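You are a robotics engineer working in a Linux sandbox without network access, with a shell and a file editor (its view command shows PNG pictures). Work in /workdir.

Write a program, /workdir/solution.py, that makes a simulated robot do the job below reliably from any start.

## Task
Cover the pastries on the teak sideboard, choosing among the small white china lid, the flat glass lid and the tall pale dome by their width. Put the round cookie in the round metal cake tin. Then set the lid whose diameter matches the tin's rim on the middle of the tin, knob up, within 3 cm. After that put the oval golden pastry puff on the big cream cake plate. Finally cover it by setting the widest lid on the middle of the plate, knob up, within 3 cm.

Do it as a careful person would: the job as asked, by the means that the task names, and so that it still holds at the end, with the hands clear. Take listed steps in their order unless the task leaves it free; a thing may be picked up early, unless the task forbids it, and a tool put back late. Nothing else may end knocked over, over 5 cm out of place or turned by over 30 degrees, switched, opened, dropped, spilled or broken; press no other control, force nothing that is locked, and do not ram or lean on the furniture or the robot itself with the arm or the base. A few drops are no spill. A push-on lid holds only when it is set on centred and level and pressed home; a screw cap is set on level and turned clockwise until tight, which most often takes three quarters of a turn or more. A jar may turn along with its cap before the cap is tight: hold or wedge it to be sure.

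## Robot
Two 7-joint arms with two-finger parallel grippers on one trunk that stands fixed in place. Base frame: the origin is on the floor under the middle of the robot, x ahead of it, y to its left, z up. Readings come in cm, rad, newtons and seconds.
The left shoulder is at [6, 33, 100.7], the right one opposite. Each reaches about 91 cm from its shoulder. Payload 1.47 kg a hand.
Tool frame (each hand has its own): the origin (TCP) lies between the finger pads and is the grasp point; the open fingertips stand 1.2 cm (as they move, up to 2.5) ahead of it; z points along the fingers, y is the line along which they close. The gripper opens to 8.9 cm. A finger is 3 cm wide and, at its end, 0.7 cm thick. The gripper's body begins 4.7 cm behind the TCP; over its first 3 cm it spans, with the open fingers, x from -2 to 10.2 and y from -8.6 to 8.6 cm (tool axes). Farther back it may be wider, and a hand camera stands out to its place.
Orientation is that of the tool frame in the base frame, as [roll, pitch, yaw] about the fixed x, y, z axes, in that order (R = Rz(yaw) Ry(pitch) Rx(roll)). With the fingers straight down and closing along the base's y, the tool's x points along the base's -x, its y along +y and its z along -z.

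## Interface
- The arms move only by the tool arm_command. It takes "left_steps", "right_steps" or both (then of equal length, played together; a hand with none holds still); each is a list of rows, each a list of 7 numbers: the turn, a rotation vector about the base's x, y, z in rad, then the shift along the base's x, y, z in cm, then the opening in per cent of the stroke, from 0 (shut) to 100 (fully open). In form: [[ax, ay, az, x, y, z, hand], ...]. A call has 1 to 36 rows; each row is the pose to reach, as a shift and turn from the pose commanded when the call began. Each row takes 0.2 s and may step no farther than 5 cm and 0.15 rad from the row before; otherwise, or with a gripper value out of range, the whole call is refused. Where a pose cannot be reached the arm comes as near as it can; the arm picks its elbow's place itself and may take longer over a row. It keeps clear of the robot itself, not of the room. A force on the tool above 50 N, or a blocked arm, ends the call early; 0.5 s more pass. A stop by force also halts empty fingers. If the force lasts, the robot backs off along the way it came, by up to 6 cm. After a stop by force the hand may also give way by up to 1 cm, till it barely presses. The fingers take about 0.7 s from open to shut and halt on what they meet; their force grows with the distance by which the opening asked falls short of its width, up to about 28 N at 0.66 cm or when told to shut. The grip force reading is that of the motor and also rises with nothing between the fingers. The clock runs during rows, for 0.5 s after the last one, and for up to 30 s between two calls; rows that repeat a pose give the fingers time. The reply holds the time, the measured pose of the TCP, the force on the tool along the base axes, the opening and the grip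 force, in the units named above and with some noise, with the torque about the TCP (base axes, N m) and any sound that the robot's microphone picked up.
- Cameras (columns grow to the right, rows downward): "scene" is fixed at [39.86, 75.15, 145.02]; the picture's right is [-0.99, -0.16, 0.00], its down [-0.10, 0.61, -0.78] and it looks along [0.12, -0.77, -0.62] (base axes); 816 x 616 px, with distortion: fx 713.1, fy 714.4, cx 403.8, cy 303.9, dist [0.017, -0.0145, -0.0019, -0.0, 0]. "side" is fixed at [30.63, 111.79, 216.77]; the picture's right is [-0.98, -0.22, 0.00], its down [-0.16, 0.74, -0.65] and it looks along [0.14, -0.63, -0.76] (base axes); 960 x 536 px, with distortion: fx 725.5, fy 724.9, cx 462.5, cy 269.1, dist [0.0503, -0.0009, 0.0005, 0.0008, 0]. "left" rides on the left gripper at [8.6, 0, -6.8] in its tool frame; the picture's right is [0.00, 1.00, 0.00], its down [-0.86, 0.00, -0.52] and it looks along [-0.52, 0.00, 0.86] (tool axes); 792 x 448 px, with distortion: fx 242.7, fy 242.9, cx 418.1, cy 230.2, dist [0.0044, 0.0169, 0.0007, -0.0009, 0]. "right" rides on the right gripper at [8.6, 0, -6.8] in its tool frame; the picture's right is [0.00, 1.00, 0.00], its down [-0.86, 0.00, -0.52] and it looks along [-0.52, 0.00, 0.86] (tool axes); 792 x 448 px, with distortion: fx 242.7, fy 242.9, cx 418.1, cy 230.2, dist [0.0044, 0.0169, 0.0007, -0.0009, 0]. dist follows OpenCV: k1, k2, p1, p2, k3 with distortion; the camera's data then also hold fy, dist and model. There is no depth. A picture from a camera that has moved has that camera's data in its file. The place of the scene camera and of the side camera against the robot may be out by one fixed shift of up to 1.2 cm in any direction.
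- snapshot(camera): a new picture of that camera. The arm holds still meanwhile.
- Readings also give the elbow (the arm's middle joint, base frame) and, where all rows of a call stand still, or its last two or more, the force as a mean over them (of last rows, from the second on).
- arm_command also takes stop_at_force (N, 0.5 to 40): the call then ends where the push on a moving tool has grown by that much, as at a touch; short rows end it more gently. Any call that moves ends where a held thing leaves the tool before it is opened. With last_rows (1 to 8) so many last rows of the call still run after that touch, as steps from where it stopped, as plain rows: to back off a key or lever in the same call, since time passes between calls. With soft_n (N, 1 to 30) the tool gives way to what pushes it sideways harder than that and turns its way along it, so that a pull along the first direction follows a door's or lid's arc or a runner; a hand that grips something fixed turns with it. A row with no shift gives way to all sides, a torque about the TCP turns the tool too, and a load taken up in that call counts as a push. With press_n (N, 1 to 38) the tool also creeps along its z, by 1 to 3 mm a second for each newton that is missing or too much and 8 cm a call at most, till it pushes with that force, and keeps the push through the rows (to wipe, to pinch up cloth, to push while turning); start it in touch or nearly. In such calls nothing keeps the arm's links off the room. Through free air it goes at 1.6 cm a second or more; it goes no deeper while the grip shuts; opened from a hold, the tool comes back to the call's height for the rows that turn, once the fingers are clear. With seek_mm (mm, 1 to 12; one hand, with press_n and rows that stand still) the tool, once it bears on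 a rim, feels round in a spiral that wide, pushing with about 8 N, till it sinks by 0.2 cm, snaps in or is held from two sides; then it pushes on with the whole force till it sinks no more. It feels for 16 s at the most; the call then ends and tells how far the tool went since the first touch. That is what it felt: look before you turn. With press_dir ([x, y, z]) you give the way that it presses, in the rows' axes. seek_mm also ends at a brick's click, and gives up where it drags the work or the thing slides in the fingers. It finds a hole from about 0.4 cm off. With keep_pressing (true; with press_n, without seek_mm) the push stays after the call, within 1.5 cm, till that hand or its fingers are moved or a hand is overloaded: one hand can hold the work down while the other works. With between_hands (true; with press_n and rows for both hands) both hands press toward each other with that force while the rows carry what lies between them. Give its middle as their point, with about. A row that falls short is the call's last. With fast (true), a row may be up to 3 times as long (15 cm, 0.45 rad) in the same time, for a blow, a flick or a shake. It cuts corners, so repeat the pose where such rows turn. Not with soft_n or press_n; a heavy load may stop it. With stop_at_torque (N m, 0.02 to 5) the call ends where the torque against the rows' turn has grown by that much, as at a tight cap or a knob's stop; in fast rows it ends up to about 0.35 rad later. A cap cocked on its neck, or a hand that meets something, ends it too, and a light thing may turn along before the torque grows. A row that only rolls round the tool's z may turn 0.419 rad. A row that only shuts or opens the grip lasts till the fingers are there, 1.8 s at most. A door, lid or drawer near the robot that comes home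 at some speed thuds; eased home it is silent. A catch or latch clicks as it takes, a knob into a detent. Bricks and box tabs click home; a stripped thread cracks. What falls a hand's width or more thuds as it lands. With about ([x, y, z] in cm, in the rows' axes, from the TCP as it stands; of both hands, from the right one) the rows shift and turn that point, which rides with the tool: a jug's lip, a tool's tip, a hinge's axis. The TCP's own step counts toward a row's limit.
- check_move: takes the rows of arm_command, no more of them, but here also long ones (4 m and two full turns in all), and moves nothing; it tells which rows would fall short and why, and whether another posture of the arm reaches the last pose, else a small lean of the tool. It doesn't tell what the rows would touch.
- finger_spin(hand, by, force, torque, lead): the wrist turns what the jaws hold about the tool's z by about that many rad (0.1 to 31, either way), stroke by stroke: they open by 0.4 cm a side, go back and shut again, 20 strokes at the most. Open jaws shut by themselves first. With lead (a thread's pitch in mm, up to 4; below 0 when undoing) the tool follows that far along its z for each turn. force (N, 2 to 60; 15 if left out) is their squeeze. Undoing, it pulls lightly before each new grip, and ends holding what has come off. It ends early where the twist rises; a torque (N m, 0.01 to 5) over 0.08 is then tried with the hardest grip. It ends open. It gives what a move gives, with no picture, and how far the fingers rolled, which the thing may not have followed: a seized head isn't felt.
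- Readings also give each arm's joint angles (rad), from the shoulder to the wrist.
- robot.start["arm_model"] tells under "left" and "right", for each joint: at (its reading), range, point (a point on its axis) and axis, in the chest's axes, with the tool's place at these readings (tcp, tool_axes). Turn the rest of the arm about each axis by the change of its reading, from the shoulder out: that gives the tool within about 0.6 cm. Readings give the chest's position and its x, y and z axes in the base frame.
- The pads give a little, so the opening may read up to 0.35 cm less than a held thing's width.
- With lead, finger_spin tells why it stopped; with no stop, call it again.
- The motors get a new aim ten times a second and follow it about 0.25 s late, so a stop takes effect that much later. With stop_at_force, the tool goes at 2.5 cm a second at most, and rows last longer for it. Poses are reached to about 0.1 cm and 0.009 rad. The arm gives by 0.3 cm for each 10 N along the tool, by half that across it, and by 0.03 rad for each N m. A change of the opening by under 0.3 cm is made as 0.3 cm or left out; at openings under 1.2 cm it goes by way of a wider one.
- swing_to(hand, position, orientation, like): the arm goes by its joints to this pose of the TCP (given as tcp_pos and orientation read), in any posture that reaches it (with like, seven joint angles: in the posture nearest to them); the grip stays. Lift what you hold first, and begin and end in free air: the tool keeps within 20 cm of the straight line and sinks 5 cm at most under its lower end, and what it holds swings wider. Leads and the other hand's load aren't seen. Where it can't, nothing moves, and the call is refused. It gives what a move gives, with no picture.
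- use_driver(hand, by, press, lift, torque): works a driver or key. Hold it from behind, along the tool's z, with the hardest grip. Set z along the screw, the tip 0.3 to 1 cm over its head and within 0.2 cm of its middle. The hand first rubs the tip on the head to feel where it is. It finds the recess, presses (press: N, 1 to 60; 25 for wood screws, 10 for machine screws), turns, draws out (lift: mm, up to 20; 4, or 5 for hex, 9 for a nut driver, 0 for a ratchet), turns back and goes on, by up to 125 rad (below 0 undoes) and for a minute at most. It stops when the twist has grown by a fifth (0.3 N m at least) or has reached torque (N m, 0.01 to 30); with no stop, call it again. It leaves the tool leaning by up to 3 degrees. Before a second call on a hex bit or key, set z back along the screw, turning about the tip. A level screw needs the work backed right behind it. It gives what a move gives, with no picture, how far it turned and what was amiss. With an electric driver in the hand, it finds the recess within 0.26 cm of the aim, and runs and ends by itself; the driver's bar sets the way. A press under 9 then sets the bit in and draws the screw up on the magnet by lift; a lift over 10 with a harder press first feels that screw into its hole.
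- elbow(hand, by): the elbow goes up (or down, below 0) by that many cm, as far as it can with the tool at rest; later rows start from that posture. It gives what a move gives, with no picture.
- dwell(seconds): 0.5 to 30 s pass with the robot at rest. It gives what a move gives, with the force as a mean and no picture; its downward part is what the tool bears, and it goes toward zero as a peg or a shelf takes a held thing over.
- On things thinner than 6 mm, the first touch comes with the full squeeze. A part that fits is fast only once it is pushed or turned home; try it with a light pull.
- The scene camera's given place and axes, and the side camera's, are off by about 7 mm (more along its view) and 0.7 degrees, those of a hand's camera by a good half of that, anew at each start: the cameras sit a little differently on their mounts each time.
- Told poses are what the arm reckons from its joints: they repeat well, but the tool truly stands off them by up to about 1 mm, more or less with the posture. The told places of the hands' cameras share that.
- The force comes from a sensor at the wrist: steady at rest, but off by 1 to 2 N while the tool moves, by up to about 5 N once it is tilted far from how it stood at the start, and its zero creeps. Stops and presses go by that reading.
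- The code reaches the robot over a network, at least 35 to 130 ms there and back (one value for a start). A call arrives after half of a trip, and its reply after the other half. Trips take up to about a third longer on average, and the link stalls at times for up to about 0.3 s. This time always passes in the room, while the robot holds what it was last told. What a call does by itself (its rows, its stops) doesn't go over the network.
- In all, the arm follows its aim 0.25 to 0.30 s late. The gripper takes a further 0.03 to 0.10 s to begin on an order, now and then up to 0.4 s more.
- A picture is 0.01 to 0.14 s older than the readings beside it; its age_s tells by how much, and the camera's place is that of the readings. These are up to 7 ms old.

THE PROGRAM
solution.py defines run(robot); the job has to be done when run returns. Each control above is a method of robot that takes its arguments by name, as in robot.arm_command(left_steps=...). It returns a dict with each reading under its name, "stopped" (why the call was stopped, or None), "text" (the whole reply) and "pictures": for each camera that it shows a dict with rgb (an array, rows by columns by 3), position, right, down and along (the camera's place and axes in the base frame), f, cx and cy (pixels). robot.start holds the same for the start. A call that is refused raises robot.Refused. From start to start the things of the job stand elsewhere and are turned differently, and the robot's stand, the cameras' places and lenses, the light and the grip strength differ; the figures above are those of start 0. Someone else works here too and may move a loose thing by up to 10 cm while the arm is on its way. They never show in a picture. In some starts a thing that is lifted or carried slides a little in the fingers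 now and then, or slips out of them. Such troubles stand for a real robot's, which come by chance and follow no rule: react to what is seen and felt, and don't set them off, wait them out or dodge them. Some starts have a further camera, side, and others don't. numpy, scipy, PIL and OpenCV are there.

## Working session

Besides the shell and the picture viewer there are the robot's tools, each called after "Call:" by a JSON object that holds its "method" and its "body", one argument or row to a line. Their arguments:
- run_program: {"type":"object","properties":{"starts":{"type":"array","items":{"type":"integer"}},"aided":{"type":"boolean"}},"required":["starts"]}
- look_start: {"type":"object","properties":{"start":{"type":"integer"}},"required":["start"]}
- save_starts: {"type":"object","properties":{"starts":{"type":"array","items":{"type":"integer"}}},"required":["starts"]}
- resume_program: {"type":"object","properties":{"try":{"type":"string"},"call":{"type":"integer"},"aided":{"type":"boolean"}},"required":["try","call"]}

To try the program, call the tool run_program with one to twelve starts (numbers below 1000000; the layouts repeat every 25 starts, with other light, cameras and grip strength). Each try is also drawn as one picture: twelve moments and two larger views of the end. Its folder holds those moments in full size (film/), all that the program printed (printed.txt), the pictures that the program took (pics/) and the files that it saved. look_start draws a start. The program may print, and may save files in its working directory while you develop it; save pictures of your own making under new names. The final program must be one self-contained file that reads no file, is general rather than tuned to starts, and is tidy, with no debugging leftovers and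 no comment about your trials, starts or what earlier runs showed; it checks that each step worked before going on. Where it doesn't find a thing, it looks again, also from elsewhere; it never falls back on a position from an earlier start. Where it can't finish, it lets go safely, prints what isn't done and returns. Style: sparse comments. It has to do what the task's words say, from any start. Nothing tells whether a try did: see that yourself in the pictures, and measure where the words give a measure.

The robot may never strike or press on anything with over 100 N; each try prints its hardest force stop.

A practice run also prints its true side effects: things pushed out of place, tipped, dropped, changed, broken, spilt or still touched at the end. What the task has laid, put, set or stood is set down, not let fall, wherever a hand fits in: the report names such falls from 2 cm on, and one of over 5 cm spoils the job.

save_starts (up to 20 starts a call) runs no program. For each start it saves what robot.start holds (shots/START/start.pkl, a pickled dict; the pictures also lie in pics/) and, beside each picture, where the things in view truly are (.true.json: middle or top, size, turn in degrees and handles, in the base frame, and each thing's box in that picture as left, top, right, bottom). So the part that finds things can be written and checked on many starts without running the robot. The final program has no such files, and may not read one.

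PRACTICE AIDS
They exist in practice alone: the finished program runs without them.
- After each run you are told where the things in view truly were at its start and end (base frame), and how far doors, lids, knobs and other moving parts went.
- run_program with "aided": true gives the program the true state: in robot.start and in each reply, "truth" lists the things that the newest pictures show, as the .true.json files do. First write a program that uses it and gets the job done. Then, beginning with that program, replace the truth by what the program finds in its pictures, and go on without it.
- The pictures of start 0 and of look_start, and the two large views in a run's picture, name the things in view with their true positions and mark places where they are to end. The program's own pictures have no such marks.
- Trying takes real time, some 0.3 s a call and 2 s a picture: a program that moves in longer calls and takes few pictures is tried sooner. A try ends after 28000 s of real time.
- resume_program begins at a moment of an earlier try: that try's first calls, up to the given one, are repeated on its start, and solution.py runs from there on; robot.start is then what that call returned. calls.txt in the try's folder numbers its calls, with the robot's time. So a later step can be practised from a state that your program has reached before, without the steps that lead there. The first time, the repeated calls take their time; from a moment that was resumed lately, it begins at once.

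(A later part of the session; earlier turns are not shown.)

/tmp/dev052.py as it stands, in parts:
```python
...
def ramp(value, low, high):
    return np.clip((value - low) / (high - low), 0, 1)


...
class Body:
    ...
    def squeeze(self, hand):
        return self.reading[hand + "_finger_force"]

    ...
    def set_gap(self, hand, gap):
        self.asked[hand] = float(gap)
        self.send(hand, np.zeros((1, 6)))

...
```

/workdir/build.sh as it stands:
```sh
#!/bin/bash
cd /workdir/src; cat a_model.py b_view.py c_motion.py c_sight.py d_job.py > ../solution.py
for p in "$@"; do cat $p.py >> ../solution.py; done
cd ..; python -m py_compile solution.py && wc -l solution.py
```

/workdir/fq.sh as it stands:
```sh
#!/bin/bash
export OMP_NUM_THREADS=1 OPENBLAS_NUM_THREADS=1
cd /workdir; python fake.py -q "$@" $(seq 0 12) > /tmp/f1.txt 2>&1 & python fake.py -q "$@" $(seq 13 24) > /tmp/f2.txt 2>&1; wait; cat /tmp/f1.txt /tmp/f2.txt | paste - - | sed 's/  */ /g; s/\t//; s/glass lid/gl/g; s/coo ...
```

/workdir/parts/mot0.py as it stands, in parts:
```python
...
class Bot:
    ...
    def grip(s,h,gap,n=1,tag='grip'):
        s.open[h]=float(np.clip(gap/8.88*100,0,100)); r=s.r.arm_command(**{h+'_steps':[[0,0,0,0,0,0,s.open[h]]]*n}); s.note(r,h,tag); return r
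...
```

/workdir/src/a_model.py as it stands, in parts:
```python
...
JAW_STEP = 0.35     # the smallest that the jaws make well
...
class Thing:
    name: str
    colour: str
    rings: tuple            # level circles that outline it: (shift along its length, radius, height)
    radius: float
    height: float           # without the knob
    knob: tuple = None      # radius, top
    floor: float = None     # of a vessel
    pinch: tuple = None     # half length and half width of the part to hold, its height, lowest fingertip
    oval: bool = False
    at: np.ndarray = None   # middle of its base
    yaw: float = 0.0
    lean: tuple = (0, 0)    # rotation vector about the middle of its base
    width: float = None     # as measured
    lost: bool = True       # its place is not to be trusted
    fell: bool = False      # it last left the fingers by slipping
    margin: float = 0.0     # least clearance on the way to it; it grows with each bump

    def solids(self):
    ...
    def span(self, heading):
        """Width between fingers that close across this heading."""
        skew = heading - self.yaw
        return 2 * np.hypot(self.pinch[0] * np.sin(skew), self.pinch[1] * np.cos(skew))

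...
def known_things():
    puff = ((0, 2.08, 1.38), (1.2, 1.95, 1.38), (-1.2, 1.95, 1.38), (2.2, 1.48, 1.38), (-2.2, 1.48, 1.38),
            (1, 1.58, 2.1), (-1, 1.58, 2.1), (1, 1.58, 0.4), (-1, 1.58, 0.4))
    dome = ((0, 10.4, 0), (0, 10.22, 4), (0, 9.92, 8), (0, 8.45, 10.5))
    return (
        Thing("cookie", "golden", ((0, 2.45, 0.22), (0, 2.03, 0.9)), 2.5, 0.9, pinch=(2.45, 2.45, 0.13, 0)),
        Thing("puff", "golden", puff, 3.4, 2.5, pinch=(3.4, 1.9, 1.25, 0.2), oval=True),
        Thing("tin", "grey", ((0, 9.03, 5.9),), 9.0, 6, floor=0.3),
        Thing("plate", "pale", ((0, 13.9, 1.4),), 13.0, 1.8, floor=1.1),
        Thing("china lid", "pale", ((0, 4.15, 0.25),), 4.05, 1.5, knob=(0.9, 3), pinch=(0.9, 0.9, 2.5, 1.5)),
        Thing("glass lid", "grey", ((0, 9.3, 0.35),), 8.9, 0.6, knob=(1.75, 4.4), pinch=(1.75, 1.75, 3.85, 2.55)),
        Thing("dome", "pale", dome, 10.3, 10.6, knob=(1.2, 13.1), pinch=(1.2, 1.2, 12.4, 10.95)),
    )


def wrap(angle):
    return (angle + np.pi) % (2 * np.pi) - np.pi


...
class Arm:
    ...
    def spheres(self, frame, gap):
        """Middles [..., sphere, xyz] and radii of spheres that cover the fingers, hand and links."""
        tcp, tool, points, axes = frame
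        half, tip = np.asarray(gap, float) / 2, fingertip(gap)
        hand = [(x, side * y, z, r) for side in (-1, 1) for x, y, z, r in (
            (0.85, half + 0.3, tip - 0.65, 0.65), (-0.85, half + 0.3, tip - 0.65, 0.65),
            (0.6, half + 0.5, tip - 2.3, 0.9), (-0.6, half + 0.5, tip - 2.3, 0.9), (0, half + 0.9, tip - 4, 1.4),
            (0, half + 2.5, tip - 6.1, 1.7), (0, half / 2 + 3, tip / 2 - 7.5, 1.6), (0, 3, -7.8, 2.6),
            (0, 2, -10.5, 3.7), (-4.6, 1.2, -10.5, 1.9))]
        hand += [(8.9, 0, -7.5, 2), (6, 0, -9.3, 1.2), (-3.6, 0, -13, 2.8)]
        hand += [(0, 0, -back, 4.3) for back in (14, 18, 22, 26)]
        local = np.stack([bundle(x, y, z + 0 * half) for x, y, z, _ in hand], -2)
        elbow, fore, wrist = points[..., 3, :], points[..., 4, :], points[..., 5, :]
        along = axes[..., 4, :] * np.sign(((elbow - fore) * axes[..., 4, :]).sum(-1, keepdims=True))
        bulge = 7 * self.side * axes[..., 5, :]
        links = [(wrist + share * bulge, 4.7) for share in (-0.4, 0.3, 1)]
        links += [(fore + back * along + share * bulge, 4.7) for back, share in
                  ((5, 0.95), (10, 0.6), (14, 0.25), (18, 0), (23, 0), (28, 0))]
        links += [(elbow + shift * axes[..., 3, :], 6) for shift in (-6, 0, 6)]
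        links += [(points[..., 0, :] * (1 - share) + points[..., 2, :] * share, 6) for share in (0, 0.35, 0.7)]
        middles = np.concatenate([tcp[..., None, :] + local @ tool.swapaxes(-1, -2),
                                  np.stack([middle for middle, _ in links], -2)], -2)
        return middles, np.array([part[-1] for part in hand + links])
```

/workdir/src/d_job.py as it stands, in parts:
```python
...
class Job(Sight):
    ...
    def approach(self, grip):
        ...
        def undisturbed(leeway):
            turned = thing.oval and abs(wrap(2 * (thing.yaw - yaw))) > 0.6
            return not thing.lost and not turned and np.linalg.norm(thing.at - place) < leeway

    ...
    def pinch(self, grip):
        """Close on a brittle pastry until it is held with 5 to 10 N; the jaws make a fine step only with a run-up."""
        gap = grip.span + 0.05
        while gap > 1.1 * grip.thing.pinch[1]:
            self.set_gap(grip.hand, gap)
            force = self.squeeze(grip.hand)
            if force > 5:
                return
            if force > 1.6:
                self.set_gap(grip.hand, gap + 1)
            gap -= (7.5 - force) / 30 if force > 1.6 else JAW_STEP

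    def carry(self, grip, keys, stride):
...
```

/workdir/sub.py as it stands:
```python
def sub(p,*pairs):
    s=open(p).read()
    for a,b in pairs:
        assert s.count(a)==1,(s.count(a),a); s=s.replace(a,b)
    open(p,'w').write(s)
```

Call:
{"method": "resume_program", "body": {
  "try": "053_start4002",
  "call": 67,
  "aided": true
}}

```text
start 4002: the program ran to its end; ended at 170 s after 64 calls; force stops 0; side effects: none; picture: runs/071_start4002/film.png
truly, at the start (base frame, cm): cashew cookie middle [59.6, -13.8, 83.4], turned 41.0 degrees; round cake tin middle [64.0, 0.0, 86.0], turned -90.0 degrees; glass pot lid middle [84.0, 1.0, 85.2], turned -90.0 degrees; curry puff middle [57.9, -24.6, 84.3], turned -164.0 degrees; cake plate middle [68.0, 25.0, 83.9], turned -90.0 degrees; cake dome middle [77.7, -19.0, 89.5], turned -90.0 degrees
truly, at the end (base frame, cm): cashew cookie middle [64.0, -0.1, 83.7], turned 40.0 degrees; round cake tin middle [64.0, 0.0, 86.0], turned -90.0 degrees; glass pot lid middle [64.0, -0.1, 91.2], turned -90.0 degrees; curry puff middle [57.9, -25.5, 84.3], turned -165.0 degrees; cake plate middle [68.0, 25.0, 83.9], turned -90.0 degrees; cake dome middle [77.7, -19.0, 89.5], turned -90.0 degrees; big black oven door middle [53.0, -57.4, 103.1], turned to 0.0 degrees (shut 0.0, open 88.0); thai tea box middle [73.9, -24.2, 52.1], turned -86.0 degrees; thai tea box middle [74.1, -10.3, 52.1], turned -85.0 degrees; teak sideboard eighth door middle [52.0, -12.1, 45.7], turned to 0.0 degrees (shut 0.0, open 100.0); pink towel middle [61.4, -61.0, 117.3], its own corners [[50.9, -28.8, 103.7], [52.0, -95.9, 104.9], [82.2, -93.3, 113.3], [82.1, -29.3, 113.0]], 69% lying open
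truly, parts that move: big black oven door turns from 0 (shut) to 88 (open) degrees: 0 at the start, 0 to 0 on the way, 0 at the end; teak sideboard eighth door turns from 0 (shut) to 100 (open) degrees: 0 at the start, 0 to 0 on the way, 0 at the end
6.15 6.4/7 6.4/8 6.4/8 6.4/9 6.4/8 6.4/7 6.4/7 6.4/7 [57.8, -24.9, 84.3] -165.0 0
6.0 6.31/11 6.31/11 6.29/14 6.31/12 6.31/11 6.31/11 6.31/11 6.31/12 [57.8, -25.1, 84.3] -165.0 0
5.9 6.29/12 6.29/13 6.29/12 6.29/12 6.24/14 6.24/14 6.29/12 6.29/12 [57.9, -25.3, 84.3] -165.0 0
5.75 6.12/17 6.16/15 6.16/14 6.12/14 [58.0, -25.5, 84.3] -165.0 0
6.12/14 6.12/14 6.12/14
```

```bash
cd /workdir && PYTHONPATH=. python - <<'E'
from sub import sub
sub('src/a_model.py',
("""    oval: bool = False
""","""    give: float = 0.0       # share of its width by which it yields to a firm hold
    oval: bool = False
"""),
("pinch=(2.45, 2.45, 0.13, 0)),","pinch=(2.45, 2.45, 0.13, 0), give=0.01),"),
("pinch=(3.4, 1.9, 1.25, 0.2), oval=True),","pinch=(3.4, 1.9, 1.25, 0.2), give=0.085, oval=True),"),
("(0.85, half + 0.3, tip - 0.65, 0.65), (-0.85, half + 0.3, tip - 0.65, 0.65),","(1.05, half + 0.3, tip - 0.25, 0.6), (-1.05, half + 0.3, tip - 0.25, 0.6),"),
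)
sub('src/d_job.py',
('''        """Close on a brittle pastry until it is held with 5 to 10 N; the jaws make a fine step only with a run-up."""
        gap = grip.span + 0.05
        while gap > 1.1 * grip.thing.pinch[1]:
            self.set_gap(grip.hand, gap)
            force = self.squeeze(grip.hand)
            if force > 5:
                return
            if force > 1.6:
                self.set_gap(grip.hand, gap + 1)
            gap -= (7.5 - force) / 30 if force > 1.6 else JAW_STEP
''','''        """Close on a brittle pastry until it is held with about 10 N.

        One step leads from no touch to a firm hold, since jaws that stall at a feeble touch may snap shut.
        """
        hand, thing = grip.hand, grip.thing
        gap = thing.span(grip.facing) + 0.1
        while gap > 1.1 * thing.pinch[1]:
            self.set_gap(hand, gap)
            force = self.squeeze(hand)
            if force > 5.5:
                return
            gap -= JAW_STEP + (max(0, 4 - force) / 20 if force > 0.8 else gap) * (1 if force > 0.8 else thing.give)
'''),
("abs(wrap(2 * (thing.yaw - yaw))) > 0.6","abs(wrap(2 * (thing.yaw - yaw))) > 0.45"))
sub('src/d_job.py',
("gap -= JAW_STEP + (max(0, 4 - force) / 20 if force > 0.8 else gap) * (1 if force > 0.8 else thing.give)",
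 "gap -= JAW_STEP + thing.give * gap * (1 if force < 0.8 else 0.4 if force < 3 else 0)"))
E
./build.sh; time ./fq.sh | cut -c1-330
```

```text
1212 solution.py
== 0 t=109 cpu=3 furn 1.0 0 b0 gl t42 held thing 1.2 tin arm 14.0 left b27/15 t62 puff brink 4.8 puff roof 0.5 over 1.9 gl plate side 1.5 dome tin ck l11 | gl l13 | puff l13 | dome l2 |
== 1 t=119 cpu=4 furn 0.8 2 b5 - t0 thing 0.9 tin arm 6.2 left b27/15 t72 puff brink 4.3 puff roof 0.5 over 1.9 gl plate side 1.5 dome tin ck l25 | gl l15 | puff l13 | dome l2 |
== 2 t=132 cpu=10 furn 0.7 0 b10 gl t44 thing 0.8 tin arm 12.9 left b27/15 t85 puff brink 6.8 puff roof 0.5 over 1.9 gl plate side 1.5 dome tin ck l20 | gl l79 | puff l41! | CLEAR puff 7 | puff l38! | puff l13 | dome l2 |
== 3 t=110 cpu=4 furn 1.0 0 b0 gl t42 held thing 1.2 tin arm 12.7 right b15/5 t0 - brink 4.2 puff roof 0.5 over 1.9 gl plate side 1.5 dome tin ck l11 | gl l13 | puff l26 | dome l2 |
== 4 t=110 cpu=3 furn -0.4 2 b8 - t0 thing 1.2 tin arm 13.1 left b27/15 t60 puff brink 9.2 puff roof 0.5 over 1.9 gl plate side 1.5 dome tin ck l17 | gl l14 | puff l16 | dome l1 |
== 5 t=128 cpu=7 furn 1.0 0 b0 gl t42 held thing 1.0 dome arm 12.4 left b26/15 t74 puff brink 6.9 puff roof 0.5 over 1.9 gl plate side 1.5 dome tin ck l13 | gl l13 | puff l54! | CLEAR puff 7 | puff l52! | puff l11 | dome l1 |
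== 6 t=112 cpu=4 furn 0.9 0 b0 gl t46 held thing 0.9 tin arm 13.8 right b15/5 t0 - brink 5.1 puff roof 0.5 over 1.9 gl plate side 1.5 dome tin ck l18 | gl l15 | puff l16 | dome l0 |
== 7 t=131 cpu=6 furn 0.9 0 b0 gl t45 held thing 1.2 tin arm 10.3 left b27/15 t83 puff brink 4.7 ck roof 0.5 over 1.9 gl plate side 1.5 dome tin ck l11 | gl l14 | puff l35! | CLEAR puff 6 | puff l35! | puff l12 | dome l2 |
== 8 t=136 cpu=7 furn 1.1 0 b0 gl t44 held thing 1.2 tin arm 12.4 left b27/15 t64 puff brink 4.7 puff roof 0.5 over 1.9 gl plate side 1.5 dome tin ck l11 | gl l13 | puff l46! | CLEAR puff 8 | puff l40! | puff l15 | dome l2 |
== 9 t=108 cpu=4 furn 0.0 3 b5 - t0 thing 0.1 dome arm 6.9 left b27/15 t13 ck brink 3.5 ck roof 0.5 over 1.9 gl plate side 1.5 dome tin ck l13 | gl l13 | puff l26 | dome l1 |
== 10 t=142 cpu=16 furn 0.2 0 b20 gl t44 thing 1.0 tin arm -2.5 left b27/39 t77 puff brink 5.5 ck roof 0.5 over 2.0 gl plate side 1.5 dome tin ck r83 | CLEAR ck 1 | gl r28 | puff r117! | CLEAR puff 8 | puff l105! | puff r33 | dome r1 |
== 11 t=133 cpu=6 furn 0.7 0 b0 gl t46 thing 0.6 tin arm 14.6 left b27/15 t80 puff brink 6.9 puff roof 0.5 over 1.9 gl plate side 1.5 dome tin ck l30 | gl l20 | puff l39! | CLEAR puff 7 | puff l38! | puff l10 | dome l1 |
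== 12 t=136 cpu=7 furn 1.0 0 b0 gl t72 held thing 0.9 tin arm 9.5 left b27/15 t35 ck brink 3.8 puff roof 0.5 over 1.9 gl plate side 1.5 dome tin ck l63 | CLEAR ck 6 | ck l33 | ck l10 | gl l14 | puff l12 | dome l1 |
== 13 t=115 cpu=4 furn 1.0 0 b0 gl t49 held thing 1.2 tin arm 6.2 left b27/15 t62 puff brink 6.1 puff roof 0.5 over 1.9 gl plate side 1.5 dome tin ck l17 | gl l14 | puff l15 | dome l2 |
== 14 t=111 cpu=3 furn -0.1 2 b5 - t0 thing 1.2 tin arm 12.9 right b15/5 t1 - brink 4.1 ck roof 0.5 over 1.9 gl plate side 1.4 dome tin ck l11 | gl l13 | puff l15 | dome l2 |
== 15 t=153 cpu=8 furn 1.0 0 b0 gl t66 held thing 0.3 dome arm 14.0 left b27/15 t106 puff brink 5.0 puff roof 0.5 over 1.9 gl plate side 1.5 dome tin ck l48 | CLEAR ck 5 | ck l34 | ck l10 | gl l14 | puff l26! | CLEAR puff 5 | puff l19! | puff l10 | dome l3 |
== 16 t=113 cpu=4 furn 1.1 0 b0 gl t47 held thing 0.8 tin arm 11.8 left b27/15 t60 puff brink 5.5 puff roof 0.5 over 1.9 gl plate side 1.5 dome tin ck l25 | gl l14 | puff l18 | dome l2 |
== 17 t=131 cpu=5 furn 0.9 0 b0 gl t43 held thing 1.2 tin arm 10.4 left b27/15 t83 puff brink 4.2 puff roof 0.5 over 1.9 gl plate side 1.5 dome tin ck l11 | gl l13 | puff l38! | CLEAR puff 7 | puff l33! | puff l13 | dome l2 |
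== 18 t=127 cpu=6 furn 1.0 0 b0 gl t44 held thing 1.2 tin arm 11.3 left b27/15 t76 puff brink 6.7 puff roof 0.5 over 1.9 gl plate side 1.5 dome tin ck l11 | gl l13 | puff l26! | CLEAR puff 7 | puff l33! | puff l8 | dome l2 |
== 19 t=137 cpu=11 furn 0.7 0 b0 gl t63 thing 0.0 tin arm 22.8 left b27/15 t32 ck brink 5.8 ck roof 0.5 over 1.9 gl plate side 1.5 dome tin ck l66 | CLEAR ck 5 | ck l34 | ck l24 | gl l40 | puff l26 | dome r7 |
== 20 t=110 cpu=4 furn 1.0 0 b0 gl t45 held thing 1.0 dome arm 8.2 left b27/15 t64 puff brink 6.4 puff roof 0.5 over 1.9 gl plate side 1.5 dome tin ck l22 | gl l13 | puff l17 | dome l2 |
== 21 t=135 cpu=8 furn -0.0 1 b15 puff t68 thing 0.7 dome arm 6.0 left b26/15 t62 puff brink 6.9 puff roof 0.5 over 1.9 gl plate side 1.5 dome tin ck l26 | gl l14 | puff l55! | CLEAR puff 9 | puff l44! | puff l14 | dome l1 |
== 22 t=126 cpu=8 furn 1.0 0 b0 gl t43 held thing 0.0 dome arm 10.3 left b27/15 t75 puff brink 4.6 ck roof 0.5 over 1.9 gl plate side 1.5 dome tin ck l10 | gl l13 | puff l41! | CLEAR puff 9 | puff l43! | puff l8 | dome l2 |
== 23 t=129 cpu=9 furn -0.6 2 b9 - t0 thing 0.5 dome arm 15.1 left b27/15 t76 puff brink 3.9 ck roof 0.5 over 1.9 gl plate side 1.5 dome tin ck l10 | gl l13 | puff l61! | CLEAR puff 9 | puff l62! | puff l9 | dome l2 |
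== 24 t=109 cpu=4 furn 1.0 0 b0 gl t45 held thing 1.2 tin arm 12.4 left b27/15 t63 puff brink 8.1 puff roof 0.5 over 1.9 gl plate side 1.5 dome tin ck l21 | gl l13 | puff l12 | dome l1 |
real	1m22.843s
user	2m32.766s
sys	0m1.290s
```

```bash
cd /workdir && PYTHONPATH=. python - <<'E'
from sub import sub
sub('src/d_job.py',("gap -= JAW_STEP + thing.give * gap * (1 if force < 0.8 else 0.4 if force < 3 else 0)","gap -= JAW_STEP + thing.give * gap * ramp(force, 3, 0)"))
E
export OMP_NUM_THREADS=1; python fake.py 2 19 10 | grep -E "^==|glass|binds" | cut -c1-150; grep -h "PLAN glass" runs/056_start4002/trace.txt | cut -c1-120
```

```text
== 2 t=132 cpu=10 furn(0.7, 0, 'b10', 'glass lid', 't44', '') thing(0.8, 'tin') arm(12.9, 'left', 'b27/15', 't85', 'puff') brink(6.8, 'puff') roof(0.5
glass lid left cost 175.8 hd 18 tilt 42 roll 0 swing -35 shy 0.1 short 0.1 span 3.5 skew 18 V [-0.8  5.  -7.9 18. ] H [-1.  3.  3.  3.  3.  3.  3.  3.
   binds s0:0.8@1/b10 miss 0.41 @ 2 of 20
glass lid right cost 254.4 hd 31 tilt 63 roll 0 swing 3 shy 0.0 short 0.0 span 3.5 skew 31 V [-0.8  5.  -7.9 18. ] H [-1.  3.  3.  3.  3.  3.  3.  3. 
   binds s0:-0.2@1/b10 s10:-0.8@1/b9 s14:-0.8@2/b18 miss 0.03 @ 2 of 19
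glass lid left cost 79.2 hd 14 tilt 44 roll 0 swing 9 shy 0.0 short 0.4 span 3.5 skew 14 V [-0.8  5.  -7.9 18. ] H [-1.  3.  3.  3.  3.  3.  3.  3.  3
   binds s0:-2.2@8/b20 s10:1.2@2/b9 s14:1.5@1/b15 miss 11.63 @ 8 of 21
glass lid right cost 251.9 hd 31 tilt 63 roll 0 swing -22 shy 0.0 short 0.0 span 3.5 skew 31 V [-0.8  5.  -7.9 18. ] H [-1.  3.  3.  3.  3.  3.  3.  3
   binds s0:-0.2@2/b10 s10:-0.8@2/b9 s14:-0.8@2/b18 miss 0.04 @ 10 of 20
CHOSE glass lid l79
   binds miss 0.02 @ 2 of 20
   binds miss 0.04 @ 17 of 20
   binds miss 0.04 @ 2 of 20
   binds miss 0.04 @ 0 of 17
== 19 t=137 cpu=10 furn(0.7, 0, 'b0', 'glass lid', 't63', '') thing(0.0, 'tin') arm(22.8, 'left', 'b27/15', 't32', 'cookie') brink(5.8, 'cookie') roof
   binds s9:0.5@2/b5 miss 0.05 @ 9 of 18
   binds s2:1.5@4/b30 s9:0.2@15/b20 s15:1.0@2/b15 miss 0.03 @ 4 of 18
   binds s9:0.5@2/b5 miss 0.05 @ 9 of 18
   binds s2:1.3@5/b30 s9:0.1@15/b20 miss 0.03 @ 4 of 18
glass lid left cost 40.8 hd -13 tilt 53 roll 0 swing -1 shy 0.0 short 0.0 span 3.5 skew -13 V [-0.8  5.  -7.9 18. ] H [-1.  3.  3.  3.  3.  3.  3.  3.
   binds s0:0.7@2/b0 s10:0.0@1/b19 miss 0.03 @ 1 of 19
glass lid right cost 2544.5 hd 13 tilt 58 roll 0 swing -16 shy 0.4 short 0.7 span 3.5 skew 13 V [-0.8  5.  -7.9 18. ] H [-1.  3.  3.  3.  3.  3.  3.  
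   binds s0:1.0@3/b10 s10:-1.2@2/b19 s14:1.2@1/b15 miss 5.64 @ 6 of 20
glass lid left cost 40.5 hd -14 tilt 53 roll 0 swing -10 shy 0.1 short 0.0 span 3.5 skew -14 V [-0.8  5.  -7.9 18. ] H [-1.  3.  3.  3.  3.  3.  3.  3
   binds s0:0.7@2/b0 s10:0.0@1/b19 miss 0.07 @ 18 of 19
CHOSE glass lid l40
   binds s2:0.4@1/b31 miss 4.81 @ 0 of 19
   binds miss 3.65 @ 1 of 18
== 10 t=142 cpu=17 furn(0.2, 0, 'b20', 'glass lid', 't44', '') thing(1.0, 'tin') arm(-2.5, 'left', 'b27/39', 't77', 'puff') brink(5.5, 'cookie') roof(
   binds s8:1.5@2/b0 s9:0.6@15/b15 miss 0.03 @ 3 of 18
   binds s9:-0.6@15/b15 miss 0.06 @ 7 of 18
   binds s8:1.3@2/b0 s9:0.6@15/b15 miss 0.03 @ 3 of 18
   binds s9:0.4@15/b15 miss 0.05 @ 3 of 18
glass lid right cost 124.5 hd 1 tilt 34 roll 0 swing 97 shy 0.2 short 1.0 span 3.5 skew 1 V [ 2.9  4.3  7.  18. ] H [-1.  3.  3.  3.  3.  3.  3.  3.  
   binds s0:-0.2@2/b10 s2:-0.0@0/b31 s14:-0.3@2/b19 miss 4.02 @ 0 of 21
glass lid left cost 3955.7 hd -53 tilt 64 roll 0 swing -39 shy 0.6 short 0.2 span 3.5 skew -53 V [ 2.9  4.3  7.  18. ] H [-1.  3.  3.  3.  3.  3.  3. 
   binds s10:-0.8@1/b13 miss 9.35 @ 1 of 19
glass lid right cost 28.2 hd -20 tilt 39 roll 0 swing -53 shy 0.3 short 0.2 span 3.5 skew -20 V [ 2.9  4.3  7.  18. ] H [-1.  3.  3.  3.  3.  3.  3.  
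CHOSE glass lid r28
   binds s1:1.0@3/b0 s2:0.3@3/b31 s15:-0.1@4/b9 miss 0.08 @ 7 of 20
   binds s9:0.8@7/b9 s13:0.7@7/b9 miss 0.03 @ 1 of 19
   binds s1:1.0@3/b0 s2:0.0@3/b31 s15:-0.0@5/b5 miss 0.03 @ 19 of 20
   binds miss 0.03 @ 1 of 19
   binds s1:1.1@3/b0 s2:-0.1@3/b31 s9:0.3@14/b19 s13:-0.2@14/b19 miss 0.05 @ 2 of 17
   binds s9:0.6@14/b5 s13:0.7@12/b5 miss 0.05 @ 11 of 16
   binds s1:1.0@3/b20 s2:0.5@3/b31 s9:1.0@14/b19 s13:0.7@14/b19 s15:0.1@14/b8 miss 0.02 @ 14 of 17
   binds s9:0.5@14/b5 s13:0.6@14/b5 miss 0.05 @ 14 of 16
   binds s9:-0.6@2/b9 s13:-0.7@2/b8 miss 0.04 @ 2 of 19
   binds s9:0.4@2/b5 s13:0.5@2/b5 miss 5.31 @ 0 of 19
PLAN glass lid left cost 54.6 hd 17 tilt 44 roll 0 swing -18 shy 0.1 short 0.1 aside [2.54 0.18] span 3.5 skew 17 V [-0.
PLAN glass lid right cost 208.2 hd 32 tilt 61 roll 0 swing -3 shy 0.0 short 0.0 aside [1.19 1.89] span 3.5 skew 32 V [-0
PLAN glass lid left cost 56.6 hd 14 tilt 42 roll 0 swing -41 shy 0.1 short 0.4 aside [ 1.63 -1.28] span 3.5 skew 14 V [-
```

```bash
cd /workdir && ./build.sh dev aided_tail
```

```text
1298 solution.py
```

Call:
{"method": "run_program", "body": {
  "starts": [4009,4002,2021,4010,3035,4004],
  "aided": true
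}}

```text
start 4009: the program ran to its end; ended at 205 s after 145 calls; force stops 0; side effects: none; picture: runs/072_start4009/film.png
truly, at the start (base frame, cm): cashew cookie middle [44.0, -22.6, 83.4], turned 88.0 degrees; round cake tin middle [54.0, -5.0, 86.0], turned -90.0 degrees; glass pot lid middle [74.0, -4.0, 85.2], turned -90.0 degrees; curry puff middle [52.7, -22.8, 84.3], turned 109.0 degrees; cake plate middle [58.0, 20.0, 83.9], turned -90.0 degrees; cake dome middle [67.7, -24.0, 89.5], turned -90.0 degrees; big black oven door middle [43.0, -62.4, 103.1], turned to 0.0 degrees (shut 0.0, open 88.0); china mug lid middle [47.0, 37.0, 84.5], turned -90.0 degrees; pink towel middle [51.4, -66.0, 117.3], its own corners [[41.0, -33.9, 103.6], [42.1, -100.9, 104.9], [72.2, -98.2, 113.3], [72.1, -34.3, 113.0]], 69% lying open; drinking glass middle [56.0, 45.0, 88.8], turned -90.0 degrees
truly, at the end (base frame, cm): cashew cookie middle [53.5, -4.6, 83.7], turned 113.0 degrees; round cake tin middle [54.0, -5.0, 86.0], turned -90.0 degrees; glass pot lid middle [53.6, -5.1, 91.2], turned -91.0 degrees; cake plate middle [58.0, 20.0, 83.9], turned -90.0 degrees; cake dome middle [58.0, 19.8, 90.5], turned -91.0 degrees; big black oven door middle [43.0, -62.4, 103.1], turned to 0.0 degrees (shut 0.0, open 88.0); pink towel middle [51.4, -66.0, 117.3], its own corners [[41.0, -33.9, 103.6], [42.1, -100.9, 104.9], [72.2, -98.2, 113.3], [72.1, -34.3, 113.0]], 69% lying open; back blind slat middle [82.0, -2.8, 145.5], turned to 0.0 degrees (shut -2.0, open 70.0); back blind slat middle [82.0, 4.9, 145.5], turned to -0.0 degrees (shut -2.0, open 70.0)
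truly, parts that move: big black oven door turns from 0 (shut) to 88 (open) degrees: 0 at the start, 0 to 0 on the way, 0 at the end; back blind slat turns from -2 (shut) to 70 (open) degrees: 0 at the start, 0 to 0 on the way, 0 at the end; back blind slat turns from -2 (shut) to 70 (open) degrees: 0 at the start, 0 to 0 on the way, -0 at the end; back blind slat turns from -2 (shut) to 70 (open) degrees: 0 at the start, 0 to 0 on the way, 0 at the end; teak sideboard eighth door turns from 0 (shut) to 100 (open) degrees: 0 at the start, 0 to 0 on the way, 0 at the end; back blind slat turns from -2 (shut) to 70 (open) degrees: 0 at the start, 0 to 0 on the way, 0 at the end; back blind slat turns from -2 (shut) to 70 (open) degrees: 0 at the start, 0 to 0 on the way, 0 at the end
Trying again: the cookie slipped out

start 4002: the program ran to its end; ended at 230 s after 160 calls; force stops 0; side effects: none; picture: runs/072_start4002/film.png
truly, at the start (base frame, cm): cashew cookie middle [59.6, -13.8, 83.4], turned 41.0 degrees; round cake tin middle [64.0, 0.0, 86.0], turned -90.0 degrees; glass pot lid middle [84.0, 1.0, 85.2], turned -90.0 degrees; curry puff middle [57.9, -24.6, 84.3], turned -164.0 degrees; cake plate middle [68.0, 25.0, 83.9], turned -90.0 degrees; cake dome middle [77.7, -19.0, 89.5], turned -90.0 degrees
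truly, at the end (base frame, cm): cashew cookie middle [64.1, -0.2, 83.7], turned 40.0 degrees; round cake tin middle [64.0, 0.0, 86.0], turned -90.0 degrees; glass pot lid middle [63.9, -0.3, 91.2], turned -90.0 degrees; cake plate middle [68.0, 25.0, 83.9], turned -90.0 degrees; cake dome middle [67.9, 24.8, 90.5], turned -85.0 degrees; big black oven door middle [53.0, -57.4, 103.1], turned to 0.0 degrees (shut 0.0, open 88.0); pink towel middle [61.4, -61.0, 117.3], its own corners [[50.9, -28.8, 103.7], [52.0, -95.9, 104.9], [82.2, -93.3, 113.3], [82.1, -29.3, 113.0]], 69% lying open
truly, parts that move: big black oven door turns from 0 (shut) to 88 (open) degrees: 0 at the start, 0 to 0 on the way, 0 at the end; back blind slat turns from -2 (shut) to 70 (open) degrees: 0 at the start, 0 to 0 on the way, 0 at the end; back blind slat turns from -2 (shut) to 70 (open) degrees: 0 at the start, 0 to 0 on the way, 0 at the end; teak sideboard eighth door turns from 0 (shut) to 100 (open) degrees: 0 at the start, 0 to 0 on the way, 0 at the end

start 2021: the program ran to its end; ended at 94 s after 73 calls; force stops 0; side effects: fresh cookie broken; picture: runs/072_start2021/film.png
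truly, at the start (base frame, cm): cashew cookie middle [52.6, -20.1, 83.4], turned -178.0 degrees; round cake tin middle [54.0, -5.0, 86.0], turned -90.0 degrees; glass pot lid middle [74.0, -4.0, 85.2], turned -90.0 degrees; curry puff middle [51.7, -30.4, 84.3], turned 166.0 degrees; cake plate middle [58.0, 20.0, 83.9], turned -90.0 degrees; cake dome middle [67.7, -24.0, 89.5], turned -90.0 degrees; china mug lid middle [47.0, 37.0, 84.5], turned -90.0 degrees; drinking glass middle [56.0, 45.0, 88.8], turned -90.0 degrees; drinking glass middle [70.0, 37.0, 88.8], turned -90.0 degrees
truly, at the end (base frame, cm): cashew cookie middle [286.3, -18130.1, -5999.6], turned -178.0 degrees; round cake tin middle [54.0, -5.0, 86.0], turned -90.0 degrees; glass pot lid middle [74.0, -4.0, 85.2], turned -90.0 degrees; curry puff middle [51.7, -30.4, 84.3], turned 166.0 degrees; cake plate middle [58.0, 20.0, 83.9], turned -90.0 degrees; cake dome middle [67.7, -24.0, 89.5], turned -90.0 degrees; china mug lid middle [47.0, 37.0, 84.5], turned -90.0 degrees; drinking glass middle [56.0, 45.0, 88.8], turned -90.0 degrees; back blind slat middle [82.0, -2.8, 145.5], turned to 0.0 degrees (shut -2.0, open 70.0); back blind slat middle [82.0, -10.4, 145.5], turned to 0.0 degrees (shut -2.0, open 70.0); back blind slat middle [82.0, 4.9, 145.5], turned to 0.0 degrees (shut -2.0, open 70.0); back blind slat middle [82.0, -18.1, 145.5], turned to 0.0 degrees (shut -2.0, open 70.0); back blind slat middle [82.0, 12.5, 145.5], turned to 0.0 degrees (shut -2.0, open 70.0)
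truly, parts that move: big black oven door turns from 0 (shut) to 88 (open) degrees: 0 at the start, 0 to 0 on the way, 0 at the end; back blind slat turns from -2 (shut) to 70 (open) degrees: 0 at the start, 0 to 0 on the way, 0 at the end; back blind slat turns from -2 (shut) to 70 (open) degrees: 0 at the start, 0 to 0 on the way, 0 at the end; teak sideboard eighth door turns from 0 (shut) to 100 (open) degrees: 0 at the start, 0 to 0 on the way, 0 at the end; back blind slat turns from -2 (shut) to 70 (open) degrees: 0 at the start, 0 to 0 on the way, 0 at the end; back blind slat turns from -2 (shut) to 70 (open) degrees: 0 at the start, 0 to 0 on the way, 0 at the end; back blind slat turns from -2 (shut) to 70 (open) degrees: 0 at the start, 0 to 0 on the way, 0 at the end
Trying again: the fingers missed the cookie
SEEK cookie
SEEK cookie
Stopped: the cookie is nowhere to be seen. Not done: cookie into the tin; matching lid on the tin; puff onto the plate; widest lid on the plate.

start 4010: the program ran to its end; ended at 214 s after 157 calls; force stops 0; side effects: none; picture: runs/072_start4010/film.png
truly, at the start (base frame, cm): cashew cookie middle [28.6, -43.6, 83.4], turned 121.0 degrees; round cake tin middle [45.3, -38.2, 86.0], turned -135.0 degrees; glass pot lid middle [60.1, -51.6, 85.2], turned -135.0 degrees; curry puff middle [22.4, -50.3, 84.3], turned 108.0 degrees; cake plate middle [65.8, -23.3, 83.9], turned -135.0 degrees; cake dome middle [41.6, -61.3, 89.5], turned -135.0 degrees; china mug lid middle [70.0, -3.5, 84.5], turned -135.0 degrees; back blind slat middle [55.8, -67.2, 145.5], turned to 0.0 degrees (shut -2.0, open 70.0); back blind slat middle [50.4, -72.6, 145.5], turned to 0.0 degrees (shut -2.0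, open 70.0); back blind slat middle [61.2, -61.8, 145.5], turned to 0.0 degrees (shut -2.0, open 70.0)
truly, at the end (base frame, cm): cashew cookie middle [45.4, -38.3, 83.7], turned 175.0 degrees; round cake tin middle [45.3, -38.2, 86.0], turned -135.0 degrees; glass pot lid middle [45.4, -38.3, 91.2], turned -179.0 degrees; curry puff middle [66.0, -23.9, 85.1], turned 98.0 degrees; cake plate middle [65.8, -23.3, 83.9], turned -135.0 degrees; cake dome middle [66.0, -23.5, 90.5], turned -128.0 degrees
truly, parts that move: back blind slat turns from -2 (shut) to 70 (open) degrees: 0 at the start, 0 to 0 on the way, 0 at the end; back blind slat turns from -2 (shut) to 70 (open) degrees: 0 at the start, 0 to 0 on the way, 0 at the end; back blind slat turns from -2 (shut) to 70 (open) degrees: 0 at the start, 0 to 0 on the way, 0 at the end; back blind slat turns from -2 (shut) to 70 (open) degrees: 0 at the start, 0 to 0 on the way, 0 at the end; back blind slat turns from -2 (shut) to 70 (open) degrees: 0 at the start, 0 to 0 on the way, 0 at the end; back blind slat turns from -2 (shut) to 70 (open) degrees: 0 at the start, 0 to 0 on the way, 0 at the end; big black oven door turns from 0 (shut) to 88 (open) degrees: 0 at the start, 0 to 0 on the way, 0 at the end; teak sideboard eighth door turns from 0 (shut) to 100 (open) degrees: 0 at the start, 0 to 0 on the way, 0 at the end
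Trying again: the puff slipped out

start 3035: the program ran to its end; ended at 193 s after 138 calls; force stops 0; side effects: none; picture: runs/072_start3035/film.png
truly, at the start (base frame, cm): cashew cookie middle [28.6, -43.6, 83.4], turned 121.0 degrees; round cake tin middle [45.3, -38.2, 86.0], turned -135.0 degrees; glass pot lid middle [60.1, -51.6, 85.2], turned -135.0 degrees; curry puff middle [22.4, -50.3, 84.3], turned 108.0 degrees; cake plate middle [65.8, -23.3, 83.9], turned -135.0 degrees; cake dome middle [41.6, -61.3, 89.5], turned -135.0 degrees; china mug lid middle [70.0, -3.5, 84.5], turned -135.0 degrees; back blind slat middle [55.8, -67.2, 145.5], turned to 0.0 degrees (shut -2.0, open 70.0); back blind slat middle [61.2, -61.8, 145.5], turned to 0.0 degrees (shut -2.0, open 70.0)
truly, at the end (base frame, cm): cashew cookie middle [45.4, -38.2, 83.7], turned -141.0 degrees; round cake tin middle [45.3, -38.2, 86.0], turned -135.0 degrees; glass pot lid middle [45.4, -37.9, 91.2], turned -177.0 degrees; curry puff middle [65.7, -23.4, 85.1], turned 97.0 degrees; cake plate middle [65.8, -23.3, 83.9], turned -135.0 degrees; cake dome middle [65.9, -23.4, 90.5], turned -94.0 degrees; back blind slat middle [72.1, -51.0, 145.5], turned to 0.0 degrees (shut -2.0, open 70.0); back blind slat middle [66.6, -56.4, 145.5], turned to 0.0 degrees (shut -2.0, open 70.0); back blind slat middle [77.5, -45.6, 145.5], turned to 0.0 degrees (shut -2.0, open 70.0); drinking glass middle [86.3, -19.8, 88.8], turned -135.0 degrees; back blind slat middle [61.2, -61.8, 145.5], turned to 0.0 degrees (shut -2.0, open 70.0)
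truly, parts that move: back blind slat turns from -2 (shut) to 70 (open) degrees: 0 at the start, 0 to 0 on the way, 0 at the end; back blind slat turns from -2 (shut) to 70 (open) degrees: 0 at the start, 0 to 0 on the way, 0 at the end; teak sideboard eighth door turns from 0 (shut) to 100 (open) degrees: 0 at the start, 0 to 0 on the way, 0 at the end; big black oven door turns from 0 (shut) to 88 (open) degrees: 0 at the start, 0 to 0 on the way, 0 at the end; back blind slat turns from -2 (shut) to 70 (open) degrees: 0 at the start, 0 to 0 on the way, 0 at the end; back blind slat turns from -2 (shut) to 70 (open) degrees: 0 at the start, 0 to 0 on the way, 0 at the end; back blind slat turns from -2 (shut) to 70 (open) degrees: 0 at the start, 0 to 0 on the way, 0 at the end
Trying again: the arm fell short

start 4004: the program ran to its end; ended at 148 s after 112 calls; force stops 0; side effects: none; picture: runs/072_start4004/film.png
truly, at the start (base frame, cm): cashew cookie middle [55.5, -15.0, 83.4], turned 9.0 degrees; round cake tin middle [59.0, 0.0, 86.0], turned -90.0 degrees; glass pot lid middle [79.0, 1.0, 85.2], turned -90.0 degrees; curry puff middle [56.5, -23.3, 84.3], turned 142.0 degrees; cake plate middle [63.0, 25.0, 83.9], turned -90.0 degrees; cake dome middle [72.7, -19.0, 89.5], turned -90.0 degrees; china mug lid middle [52.0, 42.0, 84.5], turned -90.0 degrees; big black oven door middle [48.0, -57.4, 103.1], turned to 0.0 degrees (shut 0.0, open 88.0)
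truly, at the end (base frame, cm): cashew cookie middle [59.2, 0.0, 83.7], turned 5.0 degrees; round cake tin middle [59.0, 0.0, 86.0], turned -90.0 degrees; glass pot lid middle [59.2, 0.0, 91.2], turned -90.0 degrees; cake plate middle [63.0, 25.0, 83.9], turned -90.0 degrees; cake dome middle [63.1, 25.0, 90.5], turned -90.0 degrees; big black oven door middle [48.0, -57.4, 103.1], turned to 0.0 degrees (shut 0.0, open 88.0); pink towel middle [56.4, -61.0, 117.3], its own corners [[45.9, -28.8, 103.7], [47.0, -95.9, 104.9], [77.2, -93.2, 113.3], [77.1, -29.3, 113.0]], 69% lying open; back blind slat middle [87.0, 2.2, 145.5], turned to 0.0 degrees (shut -2.0, open 70.0); back blind slat middle [87.0, 9.9, 145.5], turned to -0.0 degrees (shut -2.0, open 70.0)
truly, parts that move: big black oven door turns from 0 (shut) to 88 (open) degrees: 0 at the start, 0 to 0 on the way, 0 at the end; teak sideboard eighth door turns from 0 (shut) to 100 (open) degrees: 0 at the start, 0 to 0 on the way, 0 at the end; back blind slat turns from -2 (shut) to 70 (open) degrees: 0 at the start, 0 to 0 on the way, 0 at the end; back blind slat turns from -2 (shut) to 70 (open) degrees: 0 at the start, 0 to 0 on the way, 0 at the end; back blind slat turns from -2 (shut) to 70 (open) degrees: 0 at the start, 0 to 0 on the way, 0 at the end; back blind slat turns from -2 (shut) to 70 (open) degrees: 0 at the start, 0 to 0 on the way, 0 at the end; back blind slat turns from -2 (shut) to 70 (open) degrees: -0 at the start, -0 to -0 on the way, -0 at the end
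```

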